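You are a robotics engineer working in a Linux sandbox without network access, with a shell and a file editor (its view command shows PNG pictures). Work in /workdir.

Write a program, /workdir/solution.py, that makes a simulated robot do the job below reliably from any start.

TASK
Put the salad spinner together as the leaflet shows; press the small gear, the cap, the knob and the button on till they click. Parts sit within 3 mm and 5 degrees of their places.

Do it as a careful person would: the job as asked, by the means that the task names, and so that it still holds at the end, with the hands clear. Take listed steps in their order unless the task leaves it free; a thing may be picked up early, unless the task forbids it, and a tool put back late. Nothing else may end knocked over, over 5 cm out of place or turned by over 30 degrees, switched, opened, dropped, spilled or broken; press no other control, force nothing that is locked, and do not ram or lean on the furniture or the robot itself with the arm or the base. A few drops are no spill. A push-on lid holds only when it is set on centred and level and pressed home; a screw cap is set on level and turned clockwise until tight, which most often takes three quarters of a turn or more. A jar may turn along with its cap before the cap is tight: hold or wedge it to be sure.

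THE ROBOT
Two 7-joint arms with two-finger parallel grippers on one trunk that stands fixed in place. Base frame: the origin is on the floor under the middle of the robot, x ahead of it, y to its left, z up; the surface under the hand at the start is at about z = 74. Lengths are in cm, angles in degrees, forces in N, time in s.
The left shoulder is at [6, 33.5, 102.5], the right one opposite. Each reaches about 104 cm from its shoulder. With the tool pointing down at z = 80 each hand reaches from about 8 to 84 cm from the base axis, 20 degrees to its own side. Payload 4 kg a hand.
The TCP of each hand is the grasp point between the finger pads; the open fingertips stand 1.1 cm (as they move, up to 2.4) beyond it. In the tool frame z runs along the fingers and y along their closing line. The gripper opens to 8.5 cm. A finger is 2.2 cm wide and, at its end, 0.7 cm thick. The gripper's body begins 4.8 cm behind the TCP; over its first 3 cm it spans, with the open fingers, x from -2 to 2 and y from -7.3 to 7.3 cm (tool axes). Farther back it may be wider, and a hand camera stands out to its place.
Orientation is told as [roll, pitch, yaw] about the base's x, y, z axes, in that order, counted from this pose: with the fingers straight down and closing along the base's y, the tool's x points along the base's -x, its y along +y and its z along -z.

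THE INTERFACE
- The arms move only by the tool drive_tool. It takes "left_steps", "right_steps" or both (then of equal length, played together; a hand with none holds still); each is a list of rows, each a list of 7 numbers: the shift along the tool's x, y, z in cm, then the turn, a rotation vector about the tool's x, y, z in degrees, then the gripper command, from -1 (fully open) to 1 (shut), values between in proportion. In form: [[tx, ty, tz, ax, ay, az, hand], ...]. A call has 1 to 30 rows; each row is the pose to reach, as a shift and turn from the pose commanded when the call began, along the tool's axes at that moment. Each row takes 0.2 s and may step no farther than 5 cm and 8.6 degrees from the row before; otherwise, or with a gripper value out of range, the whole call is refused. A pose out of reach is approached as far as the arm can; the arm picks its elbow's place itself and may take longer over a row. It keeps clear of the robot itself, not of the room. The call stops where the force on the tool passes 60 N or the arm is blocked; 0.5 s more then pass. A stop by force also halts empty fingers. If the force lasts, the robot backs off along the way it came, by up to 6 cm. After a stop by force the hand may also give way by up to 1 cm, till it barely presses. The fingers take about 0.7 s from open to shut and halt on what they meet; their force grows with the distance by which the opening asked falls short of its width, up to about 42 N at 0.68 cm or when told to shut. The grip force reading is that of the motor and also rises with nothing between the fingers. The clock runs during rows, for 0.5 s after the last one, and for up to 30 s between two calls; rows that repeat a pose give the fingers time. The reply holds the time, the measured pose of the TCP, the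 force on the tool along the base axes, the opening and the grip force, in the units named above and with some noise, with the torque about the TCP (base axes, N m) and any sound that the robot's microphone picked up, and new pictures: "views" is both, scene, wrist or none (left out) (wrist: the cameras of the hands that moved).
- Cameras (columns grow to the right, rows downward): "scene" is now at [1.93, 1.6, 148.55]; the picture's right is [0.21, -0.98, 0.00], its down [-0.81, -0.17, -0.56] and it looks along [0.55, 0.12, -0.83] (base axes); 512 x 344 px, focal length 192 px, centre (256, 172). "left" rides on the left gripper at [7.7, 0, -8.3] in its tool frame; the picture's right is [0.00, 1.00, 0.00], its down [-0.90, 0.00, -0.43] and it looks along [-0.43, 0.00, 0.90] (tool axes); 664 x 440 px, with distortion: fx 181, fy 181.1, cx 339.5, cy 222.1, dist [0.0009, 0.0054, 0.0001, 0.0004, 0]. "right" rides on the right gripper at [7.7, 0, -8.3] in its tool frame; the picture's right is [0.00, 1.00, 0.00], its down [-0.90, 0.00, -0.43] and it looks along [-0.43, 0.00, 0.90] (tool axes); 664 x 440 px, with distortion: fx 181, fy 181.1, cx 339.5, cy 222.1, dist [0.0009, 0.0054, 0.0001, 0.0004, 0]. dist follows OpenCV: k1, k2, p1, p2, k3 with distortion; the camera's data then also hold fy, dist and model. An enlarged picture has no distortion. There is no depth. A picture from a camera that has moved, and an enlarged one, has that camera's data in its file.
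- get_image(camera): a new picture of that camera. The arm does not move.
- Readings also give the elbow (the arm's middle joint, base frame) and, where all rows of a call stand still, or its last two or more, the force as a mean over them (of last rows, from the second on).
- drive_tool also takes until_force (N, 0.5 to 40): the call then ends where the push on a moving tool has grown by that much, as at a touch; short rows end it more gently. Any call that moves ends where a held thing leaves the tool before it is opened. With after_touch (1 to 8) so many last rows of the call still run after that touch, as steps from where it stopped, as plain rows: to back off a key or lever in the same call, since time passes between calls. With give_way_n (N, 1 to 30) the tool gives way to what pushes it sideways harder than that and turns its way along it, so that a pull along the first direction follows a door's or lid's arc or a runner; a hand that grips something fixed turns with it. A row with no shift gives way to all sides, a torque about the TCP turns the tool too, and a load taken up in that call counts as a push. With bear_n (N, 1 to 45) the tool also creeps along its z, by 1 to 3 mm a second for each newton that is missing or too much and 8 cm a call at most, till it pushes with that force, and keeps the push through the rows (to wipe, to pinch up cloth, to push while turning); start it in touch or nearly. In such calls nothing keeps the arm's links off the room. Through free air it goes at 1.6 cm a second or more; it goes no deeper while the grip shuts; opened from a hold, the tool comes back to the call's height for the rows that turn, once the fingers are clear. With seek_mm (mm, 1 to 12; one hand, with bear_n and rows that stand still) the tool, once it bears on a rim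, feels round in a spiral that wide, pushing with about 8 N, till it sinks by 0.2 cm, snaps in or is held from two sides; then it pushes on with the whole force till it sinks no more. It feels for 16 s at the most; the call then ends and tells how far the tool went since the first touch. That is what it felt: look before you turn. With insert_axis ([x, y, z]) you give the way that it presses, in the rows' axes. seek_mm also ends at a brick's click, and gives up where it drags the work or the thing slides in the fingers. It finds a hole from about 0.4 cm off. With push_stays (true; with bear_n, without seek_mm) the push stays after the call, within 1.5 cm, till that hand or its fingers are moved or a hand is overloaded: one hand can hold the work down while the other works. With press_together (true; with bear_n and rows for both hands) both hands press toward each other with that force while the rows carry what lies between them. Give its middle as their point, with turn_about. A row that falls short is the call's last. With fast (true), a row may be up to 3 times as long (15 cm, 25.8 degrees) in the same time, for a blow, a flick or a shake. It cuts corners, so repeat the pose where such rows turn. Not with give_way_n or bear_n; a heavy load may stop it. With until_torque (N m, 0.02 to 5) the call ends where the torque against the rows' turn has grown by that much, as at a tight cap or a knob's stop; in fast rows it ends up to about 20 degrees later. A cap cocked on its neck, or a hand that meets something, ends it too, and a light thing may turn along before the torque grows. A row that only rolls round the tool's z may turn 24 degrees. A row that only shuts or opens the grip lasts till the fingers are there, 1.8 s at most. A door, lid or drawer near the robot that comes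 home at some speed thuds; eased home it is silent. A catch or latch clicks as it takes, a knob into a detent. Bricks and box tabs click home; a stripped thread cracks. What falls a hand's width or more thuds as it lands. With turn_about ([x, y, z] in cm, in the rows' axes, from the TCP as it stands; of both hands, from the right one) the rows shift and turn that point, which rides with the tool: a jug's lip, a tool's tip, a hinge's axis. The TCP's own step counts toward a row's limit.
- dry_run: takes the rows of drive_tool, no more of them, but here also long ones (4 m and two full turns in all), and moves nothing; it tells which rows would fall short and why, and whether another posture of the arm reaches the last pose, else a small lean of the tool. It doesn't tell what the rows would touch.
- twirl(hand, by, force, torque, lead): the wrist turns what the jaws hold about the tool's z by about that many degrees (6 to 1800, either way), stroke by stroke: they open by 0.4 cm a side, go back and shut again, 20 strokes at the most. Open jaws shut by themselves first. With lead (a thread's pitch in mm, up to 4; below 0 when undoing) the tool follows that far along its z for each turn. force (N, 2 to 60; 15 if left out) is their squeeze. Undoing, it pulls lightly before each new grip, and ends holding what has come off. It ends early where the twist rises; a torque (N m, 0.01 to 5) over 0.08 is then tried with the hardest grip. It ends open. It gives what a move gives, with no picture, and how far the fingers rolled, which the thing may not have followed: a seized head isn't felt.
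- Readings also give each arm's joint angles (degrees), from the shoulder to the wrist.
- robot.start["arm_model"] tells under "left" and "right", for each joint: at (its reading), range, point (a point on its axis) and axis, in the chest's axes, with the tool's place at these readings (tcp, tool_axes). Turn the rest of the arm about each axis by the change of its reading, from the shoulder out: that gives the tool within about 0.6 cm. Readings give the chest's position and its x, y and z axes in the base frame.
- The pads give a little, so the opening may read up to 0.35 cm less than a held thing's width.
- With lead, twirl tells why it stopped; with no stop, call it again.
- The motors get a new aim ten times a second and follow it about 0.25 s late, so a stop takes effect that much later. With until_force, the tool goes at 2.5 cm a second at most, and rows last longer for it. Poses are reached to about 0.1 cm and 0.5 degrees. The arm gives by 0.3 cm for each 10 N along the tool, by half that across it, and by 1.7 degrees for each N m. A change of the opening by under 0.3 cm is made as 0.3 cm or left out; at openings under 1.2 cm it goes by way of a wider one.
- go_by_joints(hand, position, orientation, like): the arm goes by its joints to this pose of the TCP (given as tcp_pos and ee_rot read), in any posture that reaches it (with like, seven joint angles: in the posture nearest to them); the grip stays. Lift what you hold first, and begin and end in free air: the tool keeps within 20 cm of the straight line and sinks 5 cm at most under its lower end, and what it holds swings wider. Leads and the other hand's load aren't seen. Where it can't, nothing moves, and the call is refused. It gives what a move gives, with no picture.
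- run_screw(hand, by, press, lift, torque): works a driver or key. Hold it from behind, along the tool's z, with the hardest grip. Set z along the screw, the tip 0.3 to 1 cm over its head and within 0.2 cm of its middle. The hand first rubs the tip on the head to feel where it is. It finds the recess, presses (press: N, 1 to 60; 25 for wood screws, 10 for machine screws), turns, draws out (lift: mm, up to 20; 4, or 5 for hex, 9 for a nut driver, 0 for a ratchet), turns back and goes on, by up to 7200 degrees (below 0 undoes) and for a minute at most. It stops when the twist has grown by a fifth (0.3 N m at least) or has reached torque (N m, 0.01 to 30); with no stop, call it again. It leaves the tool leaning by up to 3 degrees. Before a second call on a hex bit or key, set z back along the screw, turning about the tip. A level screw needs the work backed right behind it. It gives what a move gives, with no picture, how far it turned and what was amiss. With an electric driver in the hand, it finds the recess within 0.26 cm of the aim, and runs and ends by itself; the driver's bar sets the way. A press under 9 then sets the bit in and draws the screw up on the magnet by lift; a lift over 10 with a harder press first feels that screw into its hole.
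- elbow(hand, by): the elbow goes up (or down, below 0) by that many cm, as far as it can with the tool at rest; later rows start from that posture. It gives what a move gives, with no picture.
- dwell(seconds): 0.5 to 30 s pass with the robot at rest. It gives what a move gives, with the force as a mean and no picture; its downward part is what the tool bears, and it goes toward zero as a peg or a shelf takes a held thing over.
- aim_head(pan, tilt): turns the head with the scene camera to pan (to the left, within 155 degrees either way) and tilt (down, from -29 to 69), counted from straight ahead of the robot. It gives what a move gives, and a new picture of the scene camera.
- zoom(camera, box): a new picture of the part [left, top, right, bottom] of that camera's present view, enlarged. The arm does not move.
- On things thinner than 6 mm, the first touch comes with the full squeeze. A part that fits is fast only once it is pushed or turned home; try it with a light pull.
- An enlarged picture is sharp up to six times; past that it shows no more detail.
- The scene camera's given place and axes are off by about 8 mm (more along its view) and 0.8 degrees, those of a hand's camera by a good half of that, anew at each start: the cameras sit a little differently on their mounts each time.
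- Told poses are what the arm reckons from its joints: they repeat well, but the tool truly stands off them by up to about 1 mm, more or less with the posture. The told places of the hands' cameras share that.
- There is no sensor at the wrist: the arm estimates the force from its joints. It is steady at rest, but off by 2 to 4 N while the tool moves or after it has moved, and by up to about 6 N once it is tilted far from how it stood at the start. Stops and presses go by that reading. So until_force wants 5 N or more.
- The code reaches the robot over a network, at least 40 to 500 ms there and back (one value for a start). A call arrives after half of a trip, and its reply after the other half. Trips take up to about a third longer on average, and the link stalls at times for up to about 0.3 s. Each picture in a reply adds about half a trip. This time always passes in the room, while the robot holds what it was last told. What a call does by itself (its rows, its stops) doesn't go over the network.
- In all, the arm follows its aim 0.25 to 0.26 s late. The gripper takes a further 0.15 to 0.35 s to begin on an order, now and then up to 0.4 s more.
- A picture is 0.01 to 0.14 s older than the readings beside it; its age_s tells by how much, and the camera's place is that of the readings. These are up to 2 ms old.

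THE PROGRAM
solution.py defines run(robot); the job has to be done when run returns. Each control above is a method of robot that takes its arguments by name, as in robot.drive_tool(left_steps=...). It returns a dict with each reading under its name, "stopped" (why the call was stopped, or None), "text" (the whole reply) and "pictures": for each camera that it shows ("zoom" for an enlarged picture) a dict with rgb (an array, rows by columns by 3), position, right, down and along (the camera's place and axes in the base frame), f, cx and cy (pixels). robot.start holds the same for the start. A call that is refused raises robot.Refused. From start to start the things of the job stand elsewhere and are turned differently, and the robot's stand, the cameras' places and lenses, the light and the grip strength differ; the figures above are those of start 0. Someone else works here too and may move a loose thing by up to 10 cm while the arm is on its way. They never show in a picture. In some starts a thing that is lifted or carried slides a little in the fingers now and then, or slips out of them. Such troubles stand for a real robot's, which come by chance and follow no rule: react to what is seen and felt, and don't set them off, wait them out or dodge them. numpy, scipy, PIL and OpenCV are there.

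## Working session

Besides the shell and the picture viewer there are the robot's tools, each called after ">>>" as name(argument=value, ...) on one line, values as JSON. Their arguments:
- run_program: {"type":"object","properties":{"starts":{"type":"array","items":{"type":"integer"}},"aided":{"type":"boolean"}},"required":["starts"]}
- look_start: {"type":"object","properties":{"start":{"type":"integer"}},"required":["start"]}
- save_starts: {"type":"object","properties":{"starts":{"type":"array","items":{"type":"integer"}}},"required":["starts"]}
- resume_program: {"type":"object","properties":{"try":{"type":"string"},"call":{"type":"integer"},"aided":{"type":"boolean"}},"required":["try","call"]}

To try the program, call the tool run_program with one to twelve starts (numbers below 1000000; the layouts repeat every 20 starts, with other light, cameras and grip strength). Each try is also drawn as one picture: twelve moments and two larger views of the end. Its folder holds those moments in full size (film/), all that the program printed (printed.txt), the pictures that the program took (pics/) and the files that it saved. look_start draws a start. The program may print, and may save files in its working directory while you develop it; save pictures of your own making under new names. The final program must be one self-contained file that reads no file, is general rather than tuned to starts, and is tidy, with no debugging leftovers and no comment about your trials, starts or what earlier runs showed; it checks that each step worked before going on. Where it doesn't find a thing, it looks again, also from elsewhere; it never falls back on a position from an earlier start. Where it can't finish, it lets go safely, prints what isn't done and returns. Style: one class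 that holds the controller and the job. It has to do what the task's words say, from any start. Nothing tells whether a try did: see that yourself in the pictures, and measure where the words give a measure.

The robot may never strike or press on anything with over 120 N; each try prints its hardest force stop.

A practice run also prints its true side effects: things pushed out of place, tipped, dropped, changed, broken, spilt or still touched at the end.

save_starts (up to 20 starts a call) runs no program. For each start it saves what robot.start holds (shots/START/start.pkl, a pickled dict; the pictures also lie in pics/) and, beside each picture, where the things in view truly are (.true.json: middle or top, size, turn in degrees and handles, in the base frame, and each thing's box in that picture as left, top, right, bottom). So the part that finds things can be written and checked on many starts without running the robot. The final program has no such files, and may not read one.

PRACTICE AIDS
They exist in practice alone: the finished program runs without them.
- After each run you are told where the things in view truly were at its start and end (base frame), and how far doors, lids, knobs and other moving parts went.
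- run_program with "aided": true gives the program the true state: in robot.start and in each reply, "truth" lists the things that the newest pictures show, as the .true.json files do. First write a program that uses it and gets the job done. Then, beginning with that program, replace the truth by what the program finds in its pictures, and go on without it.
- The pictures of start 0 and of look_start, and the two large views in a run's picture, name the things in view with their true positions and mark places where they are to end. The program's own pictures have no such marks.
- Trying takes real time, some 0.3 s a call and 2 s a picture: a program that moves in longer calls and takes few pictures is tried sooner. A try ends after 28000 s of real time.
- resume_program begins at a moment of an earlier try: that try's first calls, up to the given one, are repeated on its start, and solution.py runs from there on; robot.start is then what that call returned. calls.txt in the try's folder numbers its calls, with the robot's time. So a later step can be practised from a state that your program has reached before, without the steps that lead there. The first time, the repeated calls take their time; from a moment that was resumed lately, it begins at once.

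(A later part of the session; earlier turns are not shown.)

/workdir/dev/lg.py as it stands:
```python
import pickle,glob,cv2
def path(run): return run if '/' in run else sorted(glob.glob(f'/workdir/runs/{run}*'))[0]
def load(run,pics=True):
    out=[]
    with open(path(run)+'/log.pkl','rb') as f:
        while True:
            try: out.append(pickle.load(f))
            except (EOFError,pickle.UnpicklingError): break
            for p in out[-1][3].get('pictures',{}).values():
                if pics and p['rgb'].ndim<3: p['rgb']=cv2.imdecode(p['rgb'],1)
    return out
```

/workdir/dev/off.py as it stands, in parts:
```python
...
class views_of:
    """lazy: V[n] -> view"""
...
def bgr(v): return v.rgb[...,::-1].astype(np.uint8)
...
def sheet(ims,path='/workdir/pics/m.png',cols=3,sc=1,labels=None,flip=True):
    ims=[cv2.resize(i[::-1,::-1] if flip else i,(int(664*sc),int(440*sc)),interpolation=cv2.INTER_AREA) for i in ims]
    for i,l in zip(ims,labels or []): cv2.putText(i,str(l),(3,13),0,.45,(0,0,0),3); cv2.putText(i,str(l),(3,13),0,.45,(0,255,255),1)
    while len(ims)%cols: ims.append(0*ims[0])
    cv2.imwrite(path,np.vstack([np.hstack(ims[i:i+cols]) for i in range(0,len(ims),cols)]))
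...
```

```bash
cd /workdir; for r in 300 301 302 304; do echo "=== $r"; grep -n -E "INJECT|MISHAP|plan|scan|STEP" runs/018_start$r/trace.txt | cut -d: -f2- | cut -c1-170 | awk '/STEP small gear/{f=1} f' | head -70; done | head -210
```

```text
=== 300
175 r STEP small gear t 394.5
192 r plan small gear seat pick [ 45.  -7.  78.   0.  -0. -90.] put [ 57.   7.  88.   0.   0. -51.] tips [0.   0.   0.95] p0 h0.95 o1.2 1.1s 1 dry
208 r INJECT small gear [51.   0.1 88.2] spinner [56.9  7.  73.9]
208 r MISHAP RuntimeError: injected drop @ ['bring', 'bring', 'set_on', 'travel'] [16.7, 45.6, -39.4, 72.2, 28.7, 71.7, 53.1]
212 r STEP small gear t 480.3
220 r scan small gear [[53.8, 2.9, 84.8], [75.9, -8.0, 74.0], [75.9, -3.9, 74.0], [43.7, -28.5, 74.0]] [54.1, 3.4, 86.0]
228 r MISHAP RuntimeError: there is no way to take the small gear @ ['bring', 'bring', 'choose', 'choose'] [12.0, 53.3, -51.5, 56.6, 39.0, 85.0, 76.3]
230 r STEP small gear t 526.4
239 l plan small gear stage t90 pick [ 53.   3.  88.  -0. -25.  29.] put [47. 26. 76. -0. 65. 77.] tips [ 0.02 -0.03  0.84] p155 h0.80 o1.2 6.0s 3 dry
257 l STEP small gear t 589.0
264 l scan small gear [[45.5, 23.5, 74.0], [77.2, 31.5, 74.0], [76.8, 20.6, 74.0]] [45.6, 23.9, 75.1]
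272 l plan small gear stage t20 pick [ 45.  22.  77.   0. -16.  81.] put [58. 28. 77. -0. 65. 82.] tips [-0.08 -0.39  2.05] p85 h0.85 o1.2 4.6s 3 dry
290 l STEP small gear t 673.2
297 l plan small gear seat pick [ 58.  26.  77.   0.   0. 120.] put [57.  7. 88.  0.  0. 62.] tips [0.   0.   0.95] p0 h0.95 o1.2 1.0s 1 dry
338 l STEP large gear t 775.1
352 r plan large gear seat pick [  46.  -28.   78.    0.   -0. -149.] put [56. 12. 88.  0.  0.  8.] tips [0.   0.   0.95] p0 h0.80 o1.2 1.2s 1 dry
368 r INJECT large gear [50.9 -9.8 85.9] spinner [56.9  7.  73.9]
368 r MISHAP RuntimeError: injected drop @ ['bring', 'bring', 'set_on', 'travel'] [0.7, 44.1, -47.8, 86.1, 34.6, 65.3, 49.2]
372 r STEP large gear t 862.5
379 r plan large gear seat pick [ 51.  -9.  78.   0.  -0. -70.] put [56. 12. 88.  0.  0.  8.] tips [0.   0.   0.95] p0 h0.80 o1.2 0.9s 1 dry
408 r STEP cap t 950.8
414 r plan cap seat pick [ 39.  -8.  77.  -0. -13.  -5.] put [ 56.  12.  90.   0.  12. -78.] tips [0.   0.   0.48] p12 h0.85 o1.2 0.6s 1 dry
432 r INJECT cap [53.3  8.5 89.4] spinner [56.9  7.  73.9]
432 r MISHAP RuntimeError: injected drop @ ['bring', 'bring', 'set_on', 'travel'] [18.6, 57.6, -53.4, 53.9, 36.4, 80.9, 56.0]
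436 r STEP cap t 1018.4
444 r scan cap [[53.0, 3.5, 84.9], [53.7, 2.0, 74.0], [33.4, 6.7, 74.0], [33.4, 0.5, 74.0]] [53.0, 3.5, 85.7]
452 r MISHAP RuntimeError: there is no way to take the cap @ ['bring', 'bring', 'choose', 'choose'] [11.3, 53.1, -51.4, 56.9, 39.0, 84.9, 76.2]
454 r STEP cap t 1063.6
463 l plan cap stage t90 pick [ 53.   2.  88.   0. -25.  64.] put [48. 40. 76.  0. 65. 96.] tips [0.01 0.15 0.84] p155 h0.60 o0.8 3.8s 3 dry
482 l STEP cap t 1124.6
490 l plan cap stage t0 pick [ 48.  37.  77.  -0. -24.  96.] put [54. 30. 76.  0. 65. 83.] tips [ 0.06 -0.55  1.15] p65 h1.05 o1.2 3.8s 3 dry
509 l STEP cap t 1188.8
516 l plan cap seat pick [ 54.  28.  77.  -0.   0. 122.] put [56. 12. 89.  0.  0. 67.] tips [0.   0.   0.25] p0 h1.10 o1.2 0.6s 1 dry
544 l STEP knob t 1261.3
553 l plan knob stage t0 pick [ 43. -15.  77.  -0. -25.  53.] put [ 55. -15.  76.   0.  65. 135.] tips [-0.25 -0.31  1.15] p65 h1.50 o1.2 3.7s 3 dry
573 l STEP knob t 1333.9
580 r plan knob seat pick [  56.  -16.   77.    0.   12. -111.] put [  58.   13.   89.    0.   12. -138.] tips [0.   0.   1.03] p12 h1.50 o1.2 0.7s 1 dry
597 r INJECT knob [57.4  3.3 89.7] spinner [56.9  7.  73.9]
597 r MISHAP RuntimeError: injected drop @ ['bring', 'bring', 'set_on', 'travel'] [18.0, 43.5, -30.2, 70.3, 20.7, 59.6, 3.4]
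601 r STEP knob t 1404.6
608 r scan knob [[60.9, 13.9, 84.9], [48.9, 5.2, 84.9], [77.2, -1.0, 74.0]] [57.4, 4.6, 86.9]
631 r scan knob [[77.2, -1.1, 74.0], [69.4, 9.8, 74.0], [56.1, -1.6, 84.9], [63.7, 2.0, 84.9], [59.3, -1.1, 84.9]] [57.4, 4.6, 86.9]
654 r scan knob [[77.3, -1.1, 74.0], [69.1, 9.7, 74.0], [66.4, 8.0, 74.0], [57.6, -1.6, 84.9], [62.7, 0.8, 84.9]] [57.4, 4.6, 86.9]
659 r MISHAP RuntimeError: the knob was not found @ ['bring', 'bring', 'locate', 'search'] [23.9, 64.1, -48.1, 33.9, 42.4, 91.5, 111.0]
661 r STEP knob t 1556.4
669 l scan knob [[95.7, -13.2, 74.0], [77.3, -1.1, 74.0], [61.0, 14.1, 84.9], [51.5, 13.1, 84.9], [61.2, -0.1, 84.9]] [57.4, 4.6, 86.9]
696 l scan knob [[96.5, -13.2, 74.0], [77.3, -1.4, 74.0], [61.0, 14.1, 84.9], [51.7, 13.4, 84.9], [61.2, 0.2, 84.9]] [57.4, 4.6, 86.9]
698 l scan knob [[77.2, -1.2, 74.0], [96.7, -12.3, 74.0], [54.1, 24.2, 74.0], [51.7, 13.3, 84.9], [61.9, 13.3, 84.9]] [57.4, 4.6, 86.9]
706 l scan knob [[77.2, -1.0, 74.0], [62.6, 12.8, 84.9], [51.6, 13.2, 84.9], [57.7, 15.9, 84.9]] [57.4, 4.6, 86.9]
715 l MISHAP RuntimeError: the knob was not found @ ['bring', 'bring', 'locate', 'search'] [-3.5, 41.7, -31.5, 70.8, 21.0, 73.3, 11.2]
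717 l STEP knob t 1702.9
724 l scan knob [[96.2, -12.7, 74.0], [77.3, -1.4, 74.0], [61.0, 14.1, 84.9], [51.5, 13.1, 84.9], [61.2, 0.2, 84.9]] [57.4, 4.6, 86.9]
751 l scan knob [[96.7, -12.5, 74.0], [77.3, -1.4, 74.0], [58.0, 20.1, 74.0], [61.0, 14.1, 84.9], [51.5, 13.1, 84.9], [62.2, 0.7, 84.9]] [57.4, 4.6, 86.9]
762 r scan knob [[77.3, -1.1, 74.0], [66.9, 8.3, 74.0], [58.1, -1.6, 84.9], [62.4, 0.6, 84.9]] [57.4, 4.6, 86.9]
772 r MISHAP RuntimeError: the knob was not found @ ['bring', 'bring', 'locate', 'search'] [-6.0, 41.4, -49.8, 85.7, 32.6, 68.6, 72.3]
774 r STEP knob t 1843.9
781 l scan knob [[77.3, -1.1, 74.0], [96.5, -12.2, 74.0], [56.3, 21.6, 74.0], [61.0, 14.1, 84.9], [51.7, 13.4, 84.9], [62.0, 0.7, 84.9]] [57.4, 4.6, 86.9]
813 l scan knob [[96.5, -13.0, 74.0], [77.3, -1.1, 74.0], [61.0, 14.1, 84.9], [51.7, 13.4, 84.9], [61.2, 0.2, 84.9]] [57.4, 4.6, 86.9]
815 l scan knob [[77.2, -1.2, 74.0], [54.3, 24.5, 74.0], [51.7, 13.3, 84.9], [62.6, 12.8, 84.9], [49.7, 10.6, 84.9]] [57.4, 4.6, 86.9]
830 l MISHAP RuntimeError: the knob was not found @ ['bring', 'bring', 'locate', 'search'] [-12.9, 21.5, -49.5, 114.4, 20.1, 53.3, 35.4]
=== 301
164 l STEP small gear t 298.1
175 l plan small gear seat pick [50.  2. 78.  0. 10. 57.] put [ 56.  18.  89.   0. -12.  73.] tips [0.   0.   1.18] p-12 h0.70 o1.2 0.7s 1 dry
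183 l MISHAP RuntimeError: the small gear is no longer where it was @ ['bring', 'bring', 'pick'] [8.6, 52.0, -37.1, 83.8, 23.8, 52.8, 74.6]
185 l STEP small gear t 348.8
195 r scan small gear [[55.5, -1.9, 74.0], [47.3, -20.0, 74.0]] [55.8, -1.8, 75.1]
212 l plan small gear stage t90 pick [ 55.  -1.  77.  -0.  10. 126.] put [65. -2. 77. -0.  0.  9.] tips [-0.33  0.44  2.05] p-90 h0.90 o1.2 2.6s 3 dry
221 l MISHAP RuntimeError: a move was stopped: stopped in row 11 (left hand): the held thing left the tool; the commanded pose is now the measured one @ ['bring', 'bring'
225 l STEP small gear t 452.8
236 r scan small gear [[48.8, -21.1, 74.0], [47.8, -26.0, 74.0], [46.1, -19.5, 74.0]] [58.6, 7.4, 75.1]
259 r scan small gear [[48.5, -21.3, 74.0], [45.3, -20.6, 74.0], [48.2, -25.2, 74.0]] [58.6, 7.4, 75.1]
261 r scan small gear [[33.6, -37.9, 74.0], [48.9, -21.9, 74.0], [45.7, -20.5, 74.0]] [58.6, 7.4, 75.1]
269 r scan small gear [[48.7, -20.9, 74.0], [47.4, -26.0, 74.0]] [58.6, 7.4, 75.1]
271 r scan small gear [[31.8, -38.8, 74.0], [31.8, -41.9, 74.0], [49.2, -23.0, 74.0]] [58.6, 7.4, 75.1]
283 r scan small gear [[49.4, -23.3, 74.0], [46.0, -49.4, 74.0], [54.2, -49.2, 74.0]] [58.6, 7.4, 75.1]
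300 r MISHAP RuntimeError: there is no way to take the small gear @ ['bring', 'bring', 'choose', 'choose'] [-46.4, 39.6, -41.6, 78.2, 26.6, 72.1, 78.8]
302 r STEP small gear t 607.2
309 r scan small gear [] [58.6, 7.4, 75.1]
317 l scan small gear [[33.0, -23.5, 74.0], [48.8, -21.5, 74.0], [45.6, -20.1, 74.0]] [58.6, 7.4, 75.1]
333 l scan small gear [[31.7, -26.4, 74.0], [48.7, -21.4, 74.0], [45.0, -20.4, 74.0]] [58.6, 7.4, 75.1]
341 l scan small gear [[58.4, 7.2, 74.0]] [58.6, 7.4, 75.1]
349 l MISHAP RuntimeError: there is no way to take the small gear @ ['bring', 'bring', 'choose', 'choose'] [-16.4, 47.2, -55.7, 73.0, 38.1, 78.9, 71.7]
351 l STEP small gear t 712.1
359 l MISHAP RuntimeError: there is no way to take the small gear @ ['bring', 'bring', 'choose', 'choose'] [-13.8, 43.6, -47.5, 74.4, 31.9, 75.1, 75.5]
361 l STEP small gear t 736.1
369 r plan small gear stage t90 pick [ 59.   6.  77.   0.  11. -92.] put [ 61.  -4.  77.   0.   0. -11.] tips [ 0.02 -0.55  2.05] p-90 h0.90 o0.8 3.3s 3 dry
387 r STEP small gear t 798.0
396 r plan small gear stage t20 pick [  62.   -4.   77.    0.  -15. -195.] put [ 57. -11.  77.   0.  65. -65.] tips [ 0.38 -0.11  2.05] p85 h0.85 o1.2 3.0s 3 dry
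415 r STEP small gear t 864.9
421 r plan small gear seat pick [ 56. -10.  78.   0. -12. -75.] put [ 56.  18.  88.  -0. -12.   6.] tips [0.   0.   1.18] p-12 h0.70 o1.2 0.7s 1 dry
436 r INJECT small gear [56.2 10.7 90.3] spinner [55.9 18.4 74. ]
436 r MISHAP RuntimeError: injected drop @ ['bring', 'bring', 'set_on', 'travel'] [29.9, 57.0, -49.4, 49.4, 51.5, 84.5, 98.7]
440 r STEP small gear t 928.8
447 r scan small gear [[56.2, 11.2, 84.8], [48.3, -20.6, 74.0], [59.7, 14.5, 74.0], [47.4, -25.9, 74.0]] [56.2, 11.2, 86.0]
453 r plan small gear seat pick [ 56.  11.  89.   0.  12. -89.] put [  56.   18.   89.    0.   12. -104.] tips [0.   0.   1.18] p12 h0.70 o1.2 1.0s 1 dry
497 r STEP large gear t 1027.3
505 l plan large gear seat pick [ 46. -23.  78.  -0.   0. 131.] put [55. 14. 88.  0.  0. -2.] tips [0.   0.   0.95] p0 h0.80 o1.2 1.2s 1 dry
521 l INJECT large gear [51.4  1.8 86.2] spinner [56.1 18.7 74. ]
521 l MISHAP RuntimeError: injected drop @ ['bring', 'bring', 'set_on', 'travel'] [7.7, 52.2, -55.8, 75.0, 42.4, 74.3, 72.6]
525 l STEP large gear t 1106.6
532 l plan large gear seat pick [52.  2. 78.  6.  3. 91.] put [55. 14. 88.  0.  0. 51.] tips [0.   0.   0.95] p0 h0.80 o1.2 0.7s 1 dry
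562 l STEP cap t 1180.4
573 l plan cap seat pick [46. -9. 77. -0. -0. 90.] put [55. 14. 89.  0.  0. 68.] tips [0.   0.   0.25] p0 h1.10 o1.2 0.9s 1 dry
590 l INJECT cap [50.4  2.4 82.9] spinner [56.  18.6 74. ]
590 l MISHAP RuntimeError: injected drop @ ['bring', 'bring', 'set_on', 'travel'] [12.1, 49.1, -43.0, 81.3, 35.7, 63.7, 40.0]
594 l STEP cap t 1241.2
601 l plan cap seat pick [ 52.   2.  77.  -0.  -0. 105.] put [55. 14. 89.  0.  0. 68.] tips [0.   0.   0.25] p0 h1.10 o1.2 1.5s 1 dry
613 l MISHAP RuntimeError: the fingers met something beside the cap @ ['bring', 'bring', 'pick'] [15.8, 53.5, -35.0, 81.4, 34.1, 56.1, 15.4]
615 l STEP cap t 1291.3
622 l plan cap seat pick [52.  2. 77. -0. -0. 75.] put [55. 14. 90.  0.  0. 68.] tips [0.   0.   0.85] p0 h0.50 o1.2 0.3s 1 dry
667 r STEP knob t 1399.5
678 l plan knob stage t0 pick [ 50.  -5.  78.  -0. -25.  93.] put [ 58.  -2.  76.   0.  65. 177.] tips [ 0.04 -0.4   1.15] p65 h1.50 o1.2 3.3s 3 dry
698 l STEP knob t 1476.6
705 l plan knob seat pick [60. -2. 77.  0. -0. 95.] put [52. 13. 89.  0.  0. 36.] tips [0.  0.  0.8] p0 h1.50 o1.2 0.5s 1 dry
720 l INJECT knob [54.7  8.1 89. ] spinner [56.  18.6 74. ]
720 l MISHAP RuntimeError: injected drop @ ['bring', 'bring', 'set_on', 'travel'] [2.6, 48.0, -50.6, 73.2, 36.3, 75.6, 71.9]
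724 l STEP knob t 1534.5
731 l plan knob seat pick [ 55.   7.  77.  -0. -24.  90.] put [ 51.  13.  89.  -0. -24.  36.] tips [0.   0.   1.25] p-24 h1.50 o1.2 2.1s 1 dry
770 l STEP button t 1623.3
776 l plan button seat pick [ 41. -12.  78.  -0.  -1.  75.] put [58. 24. 88.  0.  0. 79.] tips [0.   0.   0.88] p0 h1.05 o1.2 0.3s 1 dry
791 l MISHAP RuntimeError: a move was stopped: stopped in row 6 (left hand): the held thing left the tool; the commanded pose is now the measured one @ ['bring', 'bring',
795 l STEP button t 1675.9
802 l plan button seat pick [ 42. -10.  78.   0.  -0.  75.] put [58. 24. 88.  0.  0. 80.] tips [0.   0.   0.88] p0 h1.05 o1.2 0.8s 1 dry
=== 302
164 r STEP small gear t 376.0
183 l plan small gear seat pick [40. -8. 78. -0.  0. 75.] put [55. 13. 88.  0.  0. 67.] tips [0.   0.   0.95] p0 h0.95 o1.2 1.1s 1 dry
198 l INJECT small gear [46.5  0.5 85.6] spinner [55.4 12.7 73.9]
198 l MISHAP RuntimeError: injected drop @ ['bring', 'bring', 'set_on', 'travel'] [14.2, 44.4, -44.1, 83.5, 32.3, 65.2, 44.8]
202 l STEP small gear t 471.5
214 l plan small gear seat pick [ 46.   0.  78.   0. -12.  15.] put [ 55.  12.  88.   0. -12.  67.] tips [0.   0.   1.18] p-12 h0.70 o1.2 1.4s 1 dry
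252 l STEP large gear t 586.5
258 l plan large gear seat pick [ 40. -23.  78.  -0.   0. 102.] put [ 59.   9.  88.   0.   0. 208.] tips [0.   0.   0.95] p0 h0.80 o1.2 1.9s 1 dry
280 l INJECT large gear [52.3 -2.3 88.6] spinner [55.4 12.7 73.9]
280 l MISHAP RuntimeError: injected drop @ ['bring', 'bring', 'set_on', 'travel'] [22.0, 47.0, -32.9, 65.8, 24.4, 73.7, -44.2]
284 l STEP large gear t 669.1
290 l plan large gear seat pick [51. -3. 79.  9. 15. 47.] put [59.  9. 89.  0.  0. 75.] tips [0.   0.   1.25] p0 h0.50 o1.2 1.8s 1 dry
317 l STEP cap t 749.5
324 l plan cap seat pick [ 33. -15.  77.  -0. -30.   4.] put [59.  9. 89.  0.  0. 65.] tips [0.   0.   0.25] p0 h1.10 o1.2 0.5s 1 dry
342 l INJECT cap [58.9  9.  90.2] spinner [55.5 12.8 73.9]
342 l MISHAP RuntimeError: injected drop @ ['bring', 'bring', 'set_on', 'travel'] [2.6, 51.1, -50.4, 65.1, 37.7, 79.2, 67.4]
346 l STEP cap t 821.3
354 l scan cap [[58.8, 9.0, 84.8], [57.8, 9.2, 74.0], [74.6, 23.6, 74.0], [65.0, 7.3, 74.0]] [58.8, 9.1, 87.7]
371 l STEP knob t 877.7
380 l plan knob stage t0 pick [ 47.  -5.  77.   0. -25. 100.] put [42. 38. 76. -0. 65. 94.] tips [ 0.1  -0.39  1.15] p65 h1.50 o1.2 4.7s 3 dry
389 l MISHAP RuntimeError: the fingers met something beside the knob @ ['bring', 'bring', 'pick'] [40.6, 69.5, -30.5, 45.6, 37.4, 94.9, 15.8]
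391 l STEP knob t 925.3
400 r plan knob stage t90 pick [ 46.  -3.  77.   0.  -0. -80.] put [ 56.  -8.  77.   0.   0. -33.] tips [ 0.03 -0.25  1.25] p-90 h1.50 o1.2 4.2s 3 dry
419 r STEP knob t 995.6
428 r plan knob stage t0 pick [  57.   -8.   77.    0.  -25. -214.] put [ 55. -16.  76.   0.  65. -68.] tips [ 0.34 -0.21  1.15] p65 h1.50 o1.2 3.7s 3 dry
450 r STEP knob t 1079.4
457 r plan knob seat pick [  54.  -14.   77.    0.   -0. -111.] put [ 58.   6.  89.   0.   0. -83.] tips [0.  0.  0.8] p0 h1.50 o1.2 0.5s 1 dry
473 r INJECT knob [57.4  3.9 89.7] spinner [55.4 12.9 73.9]
473 r MISHAP RuntimeError: injected drop @ ['bring', 'bring', 'set_on', 'travel'] [21.1, 56.0, -43.0, 48.8, 34.6, 84.9, 41.6]
477 r STEP knob t 1151.5
484 r scan knob [[56.7, 4.4, 84.8], [50.1, 6.4, 84.8], [63.5, 10.8, 84.8], [73.5, 6.4, 74.0]] [53.7, 5.7, 86.0]
512 l scan knob [[73.6, 6.3, 74.0], [90.6, -2.1, 74.0], [63.5, 11.2, 84.8], [51.5, 19.8, 84.8], [58.6, 4.9, 84.8]] [53.7, 5.7, 86.0]
519 l scan knob [[74.4, 30.7, 74.0], [56.0, 21.4, 84.8], [59.2, 20.9, 84.8]] [53.7, 5.7, 86.0]
534 l MISHAP RuntimeError: the knob was not found @ ['bring', 'bring', 'locate', 'search'] [-9.4, 55.1, -41.2, 47.0, 32.8, 86.5, 83.7]
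536 l STEP knob t 1297.7
543 r scan knob [[73.5, 6.6, 74.0], [63.6, 9.0, 84.8], [56.5, 4.3, 84.8]] [53.7, 5.7, 86.0]
566 r scan knob [[73.5, 6.6, 74.0], [56.5, 4.3, 84.8], [63.6, 8.7, 84.8]] [53.7, 5.7, 86.0]
571 l scan knob [[74.4, 30.4, 74.0], [58.9, 20.9, 84.8], [55.8, 21.4, 84.8]] [53.7, 5.7, 86.0]
578 l MISHAP RuntimeError: there is no way to take the knob @ ['bring', 'bring', 'choose', 'choose'] [-20.2, 50.2, -40.8, 57.2, 30.4, 81.3, 80.8]
580 l STEP knob t 1419.3
588 l scan knob [[73.9, 31.5, 74.0]] [53.7, 5.7, 86.0]
601 r scan knob [[73.5, 6.6, 74.0], [63.6, 9.0, 84.8], [55.8, 4.1, 84.8]] [53.7, 5.7, 86.0]
617 r scan knob [[73.7, 5.8, 74.0], [56.6, 4.5, 84.8], [63.5, 10.9, 84.8], [57.6, 20.7, 84.8]] [53.7, 5.7, 86.0]
624 r MISHAP RuntimeError: there is no way to take the knob @ ['bring', 'bring', 'choose', 'choose'] [17.9, 52.4, -48.3, 56.5, 36.7, 84.3, 77.6]
626 r STEP knob t 1534.7
634 r MISHAP RuntimeError: there is no way to take the knob @ ['bring', 'bring', 'choose', 'choose'] [13.5, 52.9, -51.8, 57.6, 39.2, 84.3, 76.1]
=== 304
190 r STEP small gear t 413.6
196 r plan small gear seat pick [  53.  -20.   78.    0.  -21. -180.] put [ 64.  -1.  88.   0.   0. -60.] tips [0.   0.   0.95] p0 h0.95 o1.2 0.9s 1 dry
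215 r INJECT small gear [63.5 -1.6 88.9] spinner [63.9 -0.5 74. ]
215 r MISHAP RuntimeError: injected drop @ ['bring', 'bring', 'set_on', 'travel'] [17.2, 59.4, -40.8, 40.8, 34.6, 87.8, 71.2]
219 r STEP small gear t 488.4
227 r scan small gear [[63.0, -4.0, 84.8], [48.8, -40.1, 74.0], [44.7, -39.4, 74.0], [65.0, -4.0, 74.0]] [63.1, -4.0, 86.0]
236 r plan small gear stage t90 pick [ 63.  -3.  88.  -0. -25. -65.] put [ 45.  -6.  76.  -0.  65. -52.] tips [-0.02  0.03  0.84] p155 h0.80 o1.2 5.1s 3 dry
255 r STEP small gear t 567.8
264 r plan small gear stage t20 pick [ 43.  -3.  77.   0. -15. -56.] put [ 44.   1.  77.   0.  65. -77.] tips [-0.28  0.47  2.05] p85 h0.85 o1.2 3.4s 3 dry
285 r STEP small gear t 636.3
292 r plan small gear seat pick [ 44.   2.  77.  -0.  -0. -75.] put [ 64.  -1.  88.   0.   0. -60.] tips [0.   0.   0.95] p0 h0.95 o1.2 1.0s 1 dry
337 r STEP large gear t 744.1
344 r plan large gear seat pick [  47.  -38.   78.   -0.    0. -131.] put [  62.    4.   88.    0.    0. -175.] tips [0.   0.   0.95] p0 h0.80 o1.2 0.7s 1 dry
362 r INJECT large gear [ 56.  -12.6  88.8] spinner [63.9 -0.4 74. ]
362 r MISHAP RuntimeError: injected drop @ ['bring', 'bring', 'set_on', 'travel'] [11.5, 38.8, -18.4, 76.4, 11.9, 66.9, -8.1]
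366 r STEP large gear t 815.7
373 r plan large gear seat pick [  56.  -13.   78.   -0.   12. -117.] put [  62.    4.   89.    0.   12. -131.] tips [0.   0.   1.18] p12 h0.55 o1.2 0.7s 1 dry
399 r STEP cap t 888.4
412 r plan cap stage t90 pick [  35.  -38.   77.   -0.  -25. -119.] put [ 60. -38.  76.   0.  65. -93.] tips [-0.03  0.14  0.84] p155 h0.60 o1.2 3.0s 3 dry
430 r STEP cap t 959.4
438 r plan cap stage t0 pick [ 60. -35.  77.   0. -25. -93.] put [ 60. -28.  76.  -0.  65. -82.] tips [ 0.13 -0.53  1.15] p65 h1.05 o1.2 2.9s 3 dry
458 r STEP cap t 1021.6
465 r plan cap seat pick [  60.  -26.   77.   -0.   12. -126.] put [ 62.   4.  90.   0.  12. -86.] tips [0.   0.   0.48] p12 h0.85 o1.2 0.5s 1 dry
481 r INJECT cap [61.6 -3.6 89.1] spinner [63.8 -0.4 74. ]
481 r MISHAP RuntimeError: injected drop @ ['bring', 'bring', 'set_on', 'travel'] [4.2, 51.0, -41.7, 63.1, 23.4, 68.0, 44.4]
485 r STEP cap t 1085.6
492 r scan cap [[61.5, -3.3, 84.8], [63.7, -2.8, 74.0], [33.4, -4.7, 74.0]] [61.5, -3.2, 85.7]
499 r plan cap seat pick [  61.   -4.   88.   -0.   12. -106.] put [ 62.   4.  90.   0.  12. -86.] tips [0.   0.   0.48] p12 h0.85 o1.2 2.1s 1 dry
538 l STEP knob t 1200.6
550 l plan knob stage t0 pick [ 35. -24.  77.  -0.  45.  56.] put [ 41.  -5.  77.   0. -45.  44.] tips [0.06 0.08 0.93] p-45 h1.50 o1.2 7.0s 7 dry
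570 l STEP knob t 1265.6
576 l plan knob seat pick [42. -4. 77. -0. -0. 80.] put [64.  6. 89.  0.  0. 65.] tips [0.  0.  0.8] p0 h1.50 o1.2 0.5s 1 dry
594 l INJECT knob [55.5  2.5 88.5] spinner [63.8 -0.3 74. ]
594 l MISHAP RuntimeError: injected drop @ ['bring', 'bring', 'set_on', 'travel'] [10.2, 51.0, -48.1, 66.3, 36.6, 76.9, 54.4]
598 l STEP knob t 1333.2
605 l scan knob [[57.0, 4.2, 84.8], [65.7, 7.6, 84.8], [64.4, 12.6, 74.0], [59.4, 9.9, 74.0], [58.9, 6.7, 74.0]] [56.6, -1.0, 86.0]
638 l scan knob [[79.3, 13.7, 74.0], [78.0, 17.4, 74.0], [56.1, 4.4, 74.0], [66.4, 7.6, 84.8], [71.5, 3.0, 84.8], [59.1, 7.4, 84.8]] [56.6, -1.0, 86.0]
662 l MISHAP RuntimeError: the knob was not found @ ['bring', 'bring', 'locate', 'search'] [11.8, 56.5, -48.3, 48.0, 38.3, 87.9, 105.6]
```

```bash
cd /workdir; awk '$1>=283 && $1<=300' runs/018_start301/trace.txt | grep -v ends | cut -c1-170; echo; awk '$1>=571 && $1<=640' runs/018_start302/trace.txt | grep -v ends | cut -c1-170 | grep -E "sup 0.[4-9]|MISHAP"; echo;  awk '$1>=660 && $1<=730' runs/018_start304/trace.txt | grep -v ends | cut -c1-170 | grep -E "sup 0.[4-9]|MISHAP|scan|plan"
cd dev; cat > t23.py <<'EOF'
exec(open('off.py').read())
ims=[];L=[]
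for run,ns in (('018_start300',(608,)),('018_start302',(484,)),('018_start304',(605,))):
    V=views_of(run); al=list(V)
    for n in ns:
        i=al.index(n)
        for k in (i-2,i): ims.append(bgr(V[al[k]])); L.append(f'{run} {al[k]}')
sheet(ims,cols=2,labels=L)
EOF
python3 t23.py
```

```text
283 r scan small gear [[49.4, -23.3, 74.0], [46.0, -49.4, 74.0], [54.2, -49.2, 74.0]] [58.6, 7.4, 75.1]
289 r search_pose small gear [ 46.32 -23.28  76.42] t150.5 y-2 sup 0.36 27/72 st0.00 err [-12.33 -31.2    0.41] T100 
289 r search_pose small gear [ 47.75 -24.23  73.96] t101.0 y106 sup 0.34 29/81 st0.02 err [ -9.87 -31.97  -1.35] T100 
293 r search_pose small gear [ 47.97 -53.23  76.33] t40.4 y-0 sup 0.24 20/30 st0.00 err [-10.63 -61.31   2.02] T100 
293 r search_pose small gear [ 45.98 -50.69  76.3 ] t110.9 y158 sup 0.25 27/84 st0.01 err [-13.6  -58.07   0.82] T100 
298 r search_pose small gear [ 55.46 -54.32  77.86] t137.9 y2 sup 0.44 27/46 st0.01 err [ -3.11 -61.02   1.98] T100 
298 r search_pose small gear [ 54.52 -50.25  75.61] t108.5 y-163 sup 0.18 26/86 st0.04 err [ -3.08 -57.69   0.18] T100 
300 r MISHAP RuntimeError: there is no way to take the small gear @ ['bring', 'bring', 'choose', 'choose'] [-46.4, 39.6, -41.6, 78.2, 26.6, 72.1, 78.8]

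576 l search_pose knob [77.44 34.32 80.03] t78.0 y-5 sup 0.47 72/114 st0.00 err [25.4  28.58 -5.62] T90 
576 l search_pose knob [72.3  29.61 75.57] t97.5 y151 sup 0.55 100/180 st0.01 err [ 20.29  23.88 -10.65] T90 
578 l MISHAP RuntimeError: there is no way to take the knob @ ['bring', 'bring', 'choose', 'choose'] [-20.2, 50.2, -40.8, 57.2, 30.4, 81.3, 80.8]
593 l search_pose knob [72.08 32.6  75.88] t59.8 y2 sup 0.41 78/152 st0.02 err [19.85 26.89 -9.27] T90 
615 r search_pose knob [58.17  6.29 85.47] t125.3 y-125 sup 0.46 17/36 st0.01 err [ 3.15  0.19 -1.51] T90 
621 r search_pose knob [53.91 21.99 84.56] t123.9 y22 sup 0.50 19/31 st0.01 err [ 0.46 14.9  -2.39] T90 
624 r MISHAP RuntimeError: there is no way to take the knob @ ['bring', 'bring', 'choose', 'choose'] [17.9, 52.4, -48.3, 56.5, 36.7, 84.3, 77.6]
632 r search_pose knob [51.89 17.39 84.92] t141.6 y8 sup 0.55 18/29 st0.05 err [-1.46 12.69 -2.41] T90 
634 r MISHAP RuntimeError: there is no way to take the knob @ ['bring', 'bring', 'choose', 'choose'] [13.5, 52.9, -51.8, 57.6, 39.2, 84.3, 76.1]

662 l MISHAP RuntimeError: the knob was not found @ ['bring', 'bring', 'locate', 'search'] [11.8, 56.5, -48.3, 48.0, 38.3, 87.9, 105.6]
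671 r scan knob [[74.0, -11.6, 74.0], [70.6, 15.0, 74.0], [57.3, 5.1, 84.8], [65.8, 7.5, 84.8], [55.8, -2.0, 84.8]] [56.6, -1.0, 86.0]
695 r search_pose knob [55.18 -0.47 85.61] t82.4 y51 sup 0.53 81/147 st0.02 err [ 0.11 -0.16 -0.17] T90 
698 r plan knob stage t10 pick [  58.   -2.   88.   -0.   -7. -204.] put [ 45.  -7.  78.  -0.  65. -54.] tips [ 0.22 -0.11  3.31] p75 h0.60 o1.2 5.6s 3 dry
702 r here knob [55.14 -0.37 85.7 ] t84.9 y54 sup 0.51 54/105 st0.00 err [ 0.07 -0.1  -0.15] T90 d [-0.08 -0.08 -0.08] w 3.37
712 r held knob [44.46 -6.59 77.07] t17.9 y154 sup 0.83 63/76 st0.00 err [ 0.08 -0.05  0.08] T18 d [-0.22  0.03 -0.36] w 1.96
724 r search_pose knob [44.28 -6.3  74.07] t0.1 y0 sup 0.87 139/156 st0.01 err [-0.02 -0.    0.07] T0 
725 r plan knob seat pick [  44.   -7.   78.   -0.   12. -105.] put [  64.    6.   89.    0.   12. -115.] tips [0.   0.   1.03] p12 h1.50 o1.2 1.7s 1 dry
729 r fit_large large gear [62.26  4.34 84.94] t0.2 y50 sup 0.84 136/160 st0.01 err [ 0.06 -0.06 -0.01] T0 
```

View /workdir/pics/m.png

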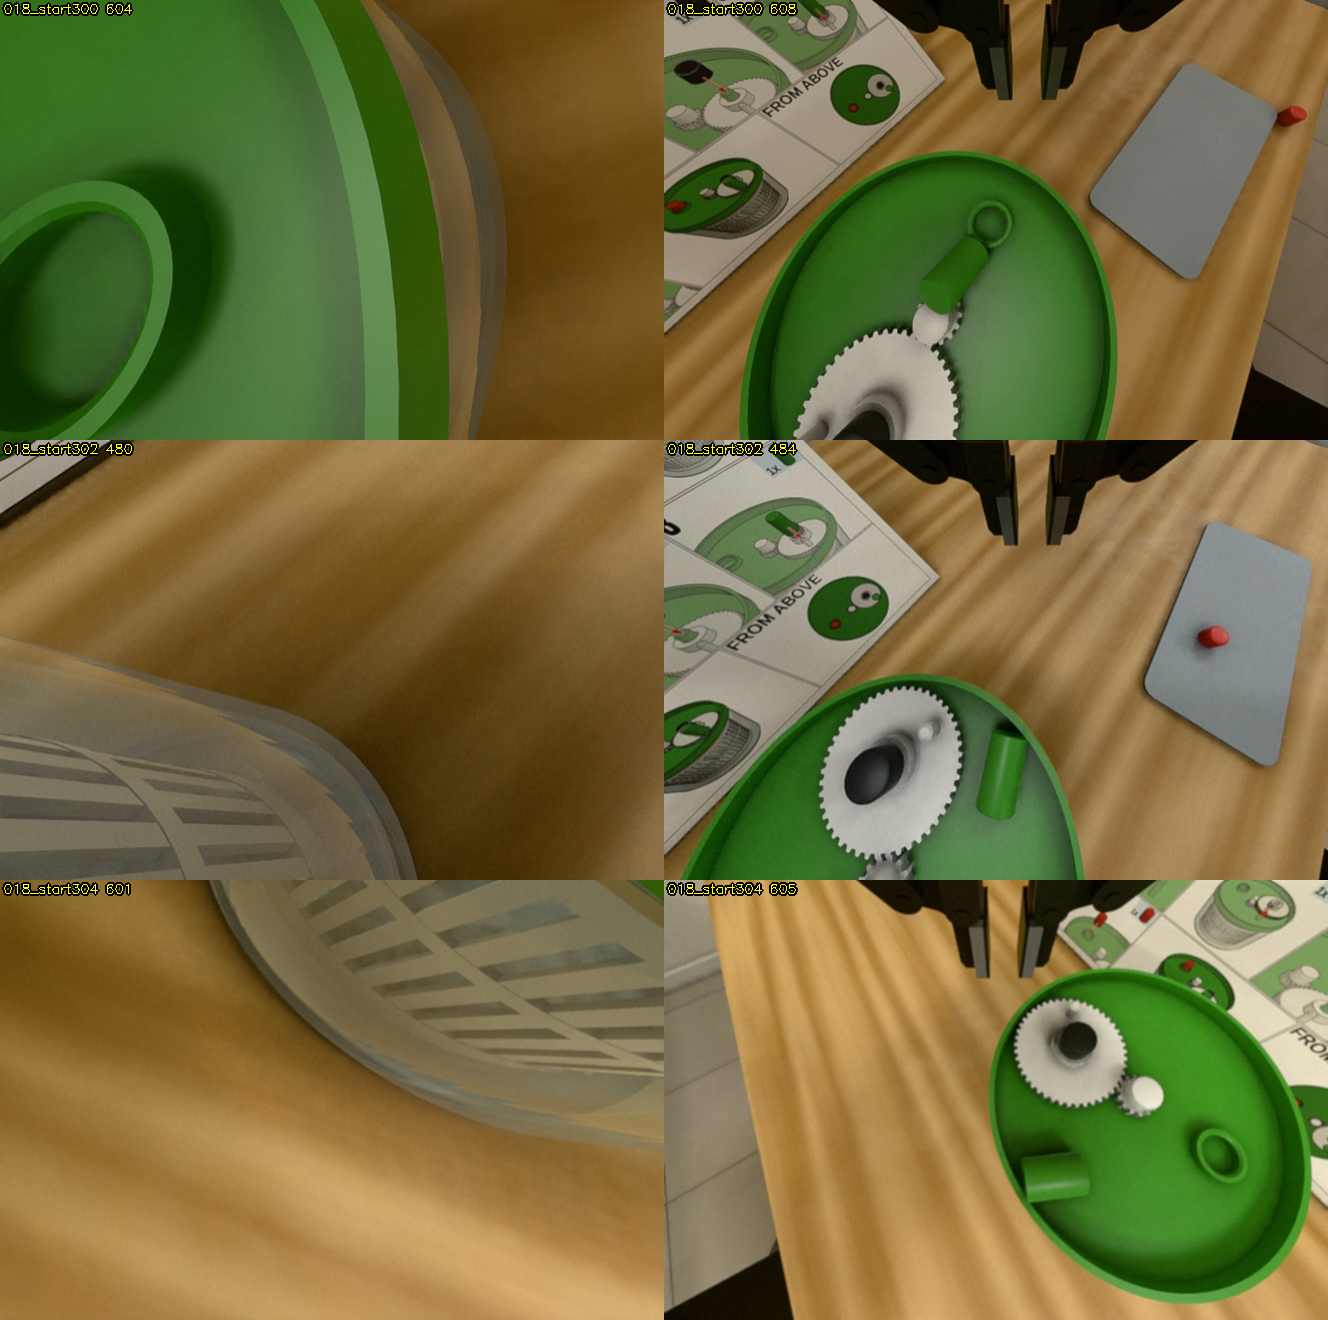

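```bash
cd /workdir/dev; cat > t24.py <<'EOF'
import re,glob,numpy as np
T=[];F=[]
for run in sorted(glob.glob('/workdir/runs/01[4-9]_*')):
    tr=open(run+'/trace.txt').read()
    for m in re.finditer(r'^(\d+) (.) (search_pose|either_end) (small gear|cap|knob|button) \[(.*?)\] t(\S+) y\S+ sup (\S+) (\d+)/(\d+) .*err \[(.*?)\] T(\d+)',tr,re.M):
        err=np.linalg.norm(np.fromstring(m[10],sep=' ')); sup=float(m[7]); c=int(m[8]); e=int(m[9])
        if sup<.42 or c<.55*e: continue
        (T if err<.6 and abs(float(m[6])-int(m[11]))<25 else F).append((round(c/e,2),sup,c,e,m[4],run[-3:],m[1],m[5],m[6],m[11],round(err,1)))
print(len(T),len(F))
print('true lowest share'); [print(t) for t in sorted(T)[:12]]
print('true fewest confirmed'); [print(t) for t in sorted(T,key=lambda t:t[2])[:10]]
print('false'); [print(t) for t in sorted(F)]
EOF
python3 t24.py
```

```text
381 10
true lowest share
(0.55, 0.53, 81, 147, 'knob', '304', '695', '55.18 -0.47 85.61', '82.4', '90', np.float64(0.3))
(0.56, 0.53, 50, 90, 'small gear', '301', '347', '58.62  8.4  75.31', '103.1', '100', np.float64(0.0))
(0.62, 0.42, 64, 104, 'button', '304', '823', ' 56.01 -24.24  73.87', '2.4', '0', np.float64(0.2))
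(0.62, 0.58, 123, 197, 'knob', '302', '397', '46.79 -5.52 74.98', '89.4', '90', np.float64(0.2))
(0.63, 0.57, 103, 164, 'knob', '108', '435', '62.47  7.56 85.95', '0.1', '0', np.float64(0.2))
(0.63, 0.59, 104, 164, 'knob', '108', '435', '62.47  7.55 85.95', '0.0', '0', np.float64(0.2))
(0.63, 0.59, 104, 164, 'knob', '108', '435', '62.47  7.55 85.95', '0.0', '0', np.float64(0.2))
(0.64, 0.58, 75, 117, 'button', '110', '570', '61.04 -9.9  73.89', '5.7', '0', np.float64(0.1))
(0.65, 0.58, 109, 167, 'cap', '108', '361', '60.13  6.15 86.76', '0.2', '0', np.float64(0.2))
(0.66, 0.59, 109, 165, 'cap', '108', '361', '60.13  6.15 86.76', '0.2', '0', np.float64(0.2))
(0.67, 0.58, 92, 138, 'cap', '117', '271', '39.22 -1.27 74.38', '25.4', '26', np.float64(0.1))
(0.67, 0.58, 92, 138, 'cap', '117', '271', '39.22 -1.27 74.38', '25.4', '26', np.float64(0.1))
true fewest confirmed
(0.71, 0.63, 48, 68, 'button', '108', '656', ' 71.54 -18.54  73.97', '0.7', '0', np.float64(0.2))
(0.87, 0.83, 48, 55, 'button', '301', '801', '41.83 -9.61 74.6 ', '0.3', '0', np.float64(0.1))
(0.56, 0.53, 50, 90, 'small gear', '301', '347', '58.62  8.4  75.31', '103.1', '100', np.float64(0.0))
(0.78, 0.59, 52, 67, 'button', '113', '380', '44.58 11.14 84.9 ', '1.8', '0', np.float64(0.2))
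(0.77, 0.51, 56, 73, 'button', '104', '449', '65.54 -5.61 85.02', '0.8', '0', np.float64(0.1))
(0.84, 0.82, 56, 67, 'button', '100', '259', ' 37.17 -29.71  73.96', '0.6', '0', np.float64(0.2))
(0.89, 0.86, 58, 65, 'button', '102', '178', ' 42.55 -13.83  74.57', '0.4', '0', np.float64(0.1))
(0.74, 0.54, 58, 78, 'button', '115', '476', '57.04  2.1  84.93', '0.8', '0', np.float64(0.2))
(0.79, 0.62, 59, 75, 'button', '119', '524', '41.99 -0.5  84.97', '0.6', '0', np.float64(0.2))
(0.89, 0.88, 59, 66, 'button', '117', '427', '62.87 19.75 85.07', '0.1', '0', np.float64(0.1))
false
(0.55, 0.42, 11, 20, 'cap', '103', '499', '57.11 -5.49 84.36', '54.2', '0', np.float64(87.7))
(0.56, 0.55, 100, 180, 'knob', '302', '576', '72.3  29.61 75.57', '97.5', '90', np.float64(33.1))
(0.59, 0.42, 16, 27, 'cap', '103', '814', '57.83 -4.37 85.45', '95.7', '0', np.float64(88.3))
(0.59, 0.44, 27, 46, 'small gear', '301', '298', ' 55.46 -54.32  77.86', '137.9', '100', np.float64(61.1))
(0.61, 0.5, 19, 31, 'knob', '302', '621', '53.91 21.99 84.56', '123.9', '90', np.float64(15.1))
(0.62, 0.45, 34, 55, 'knob', '304', '615', '69.64  7.88 84.81', '122.7', '90', np.float64(14.8))
(0.62, 0.55, 18, 29, 'knob', '302', '632', '51.89 17.39 84.92', '141.6', '90', np.float64(13.0))
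(0.63, 0.47, 72, 114, 'knob', '302', '576', '77.44 34.32 80.03', '78.0', '90', np.float64(38.6))
(0.69, 0.42, 57, 83, 'cap', '103', '661', ' 31.28 -22.57  77.08', '90.0', '0', np.float64(78.0))
(0.9, 0.77, 26, 29, 'cap', '103', '418', ' 54.94 -10.    84.03', '3.1', '0', np.float64(87.4))
```

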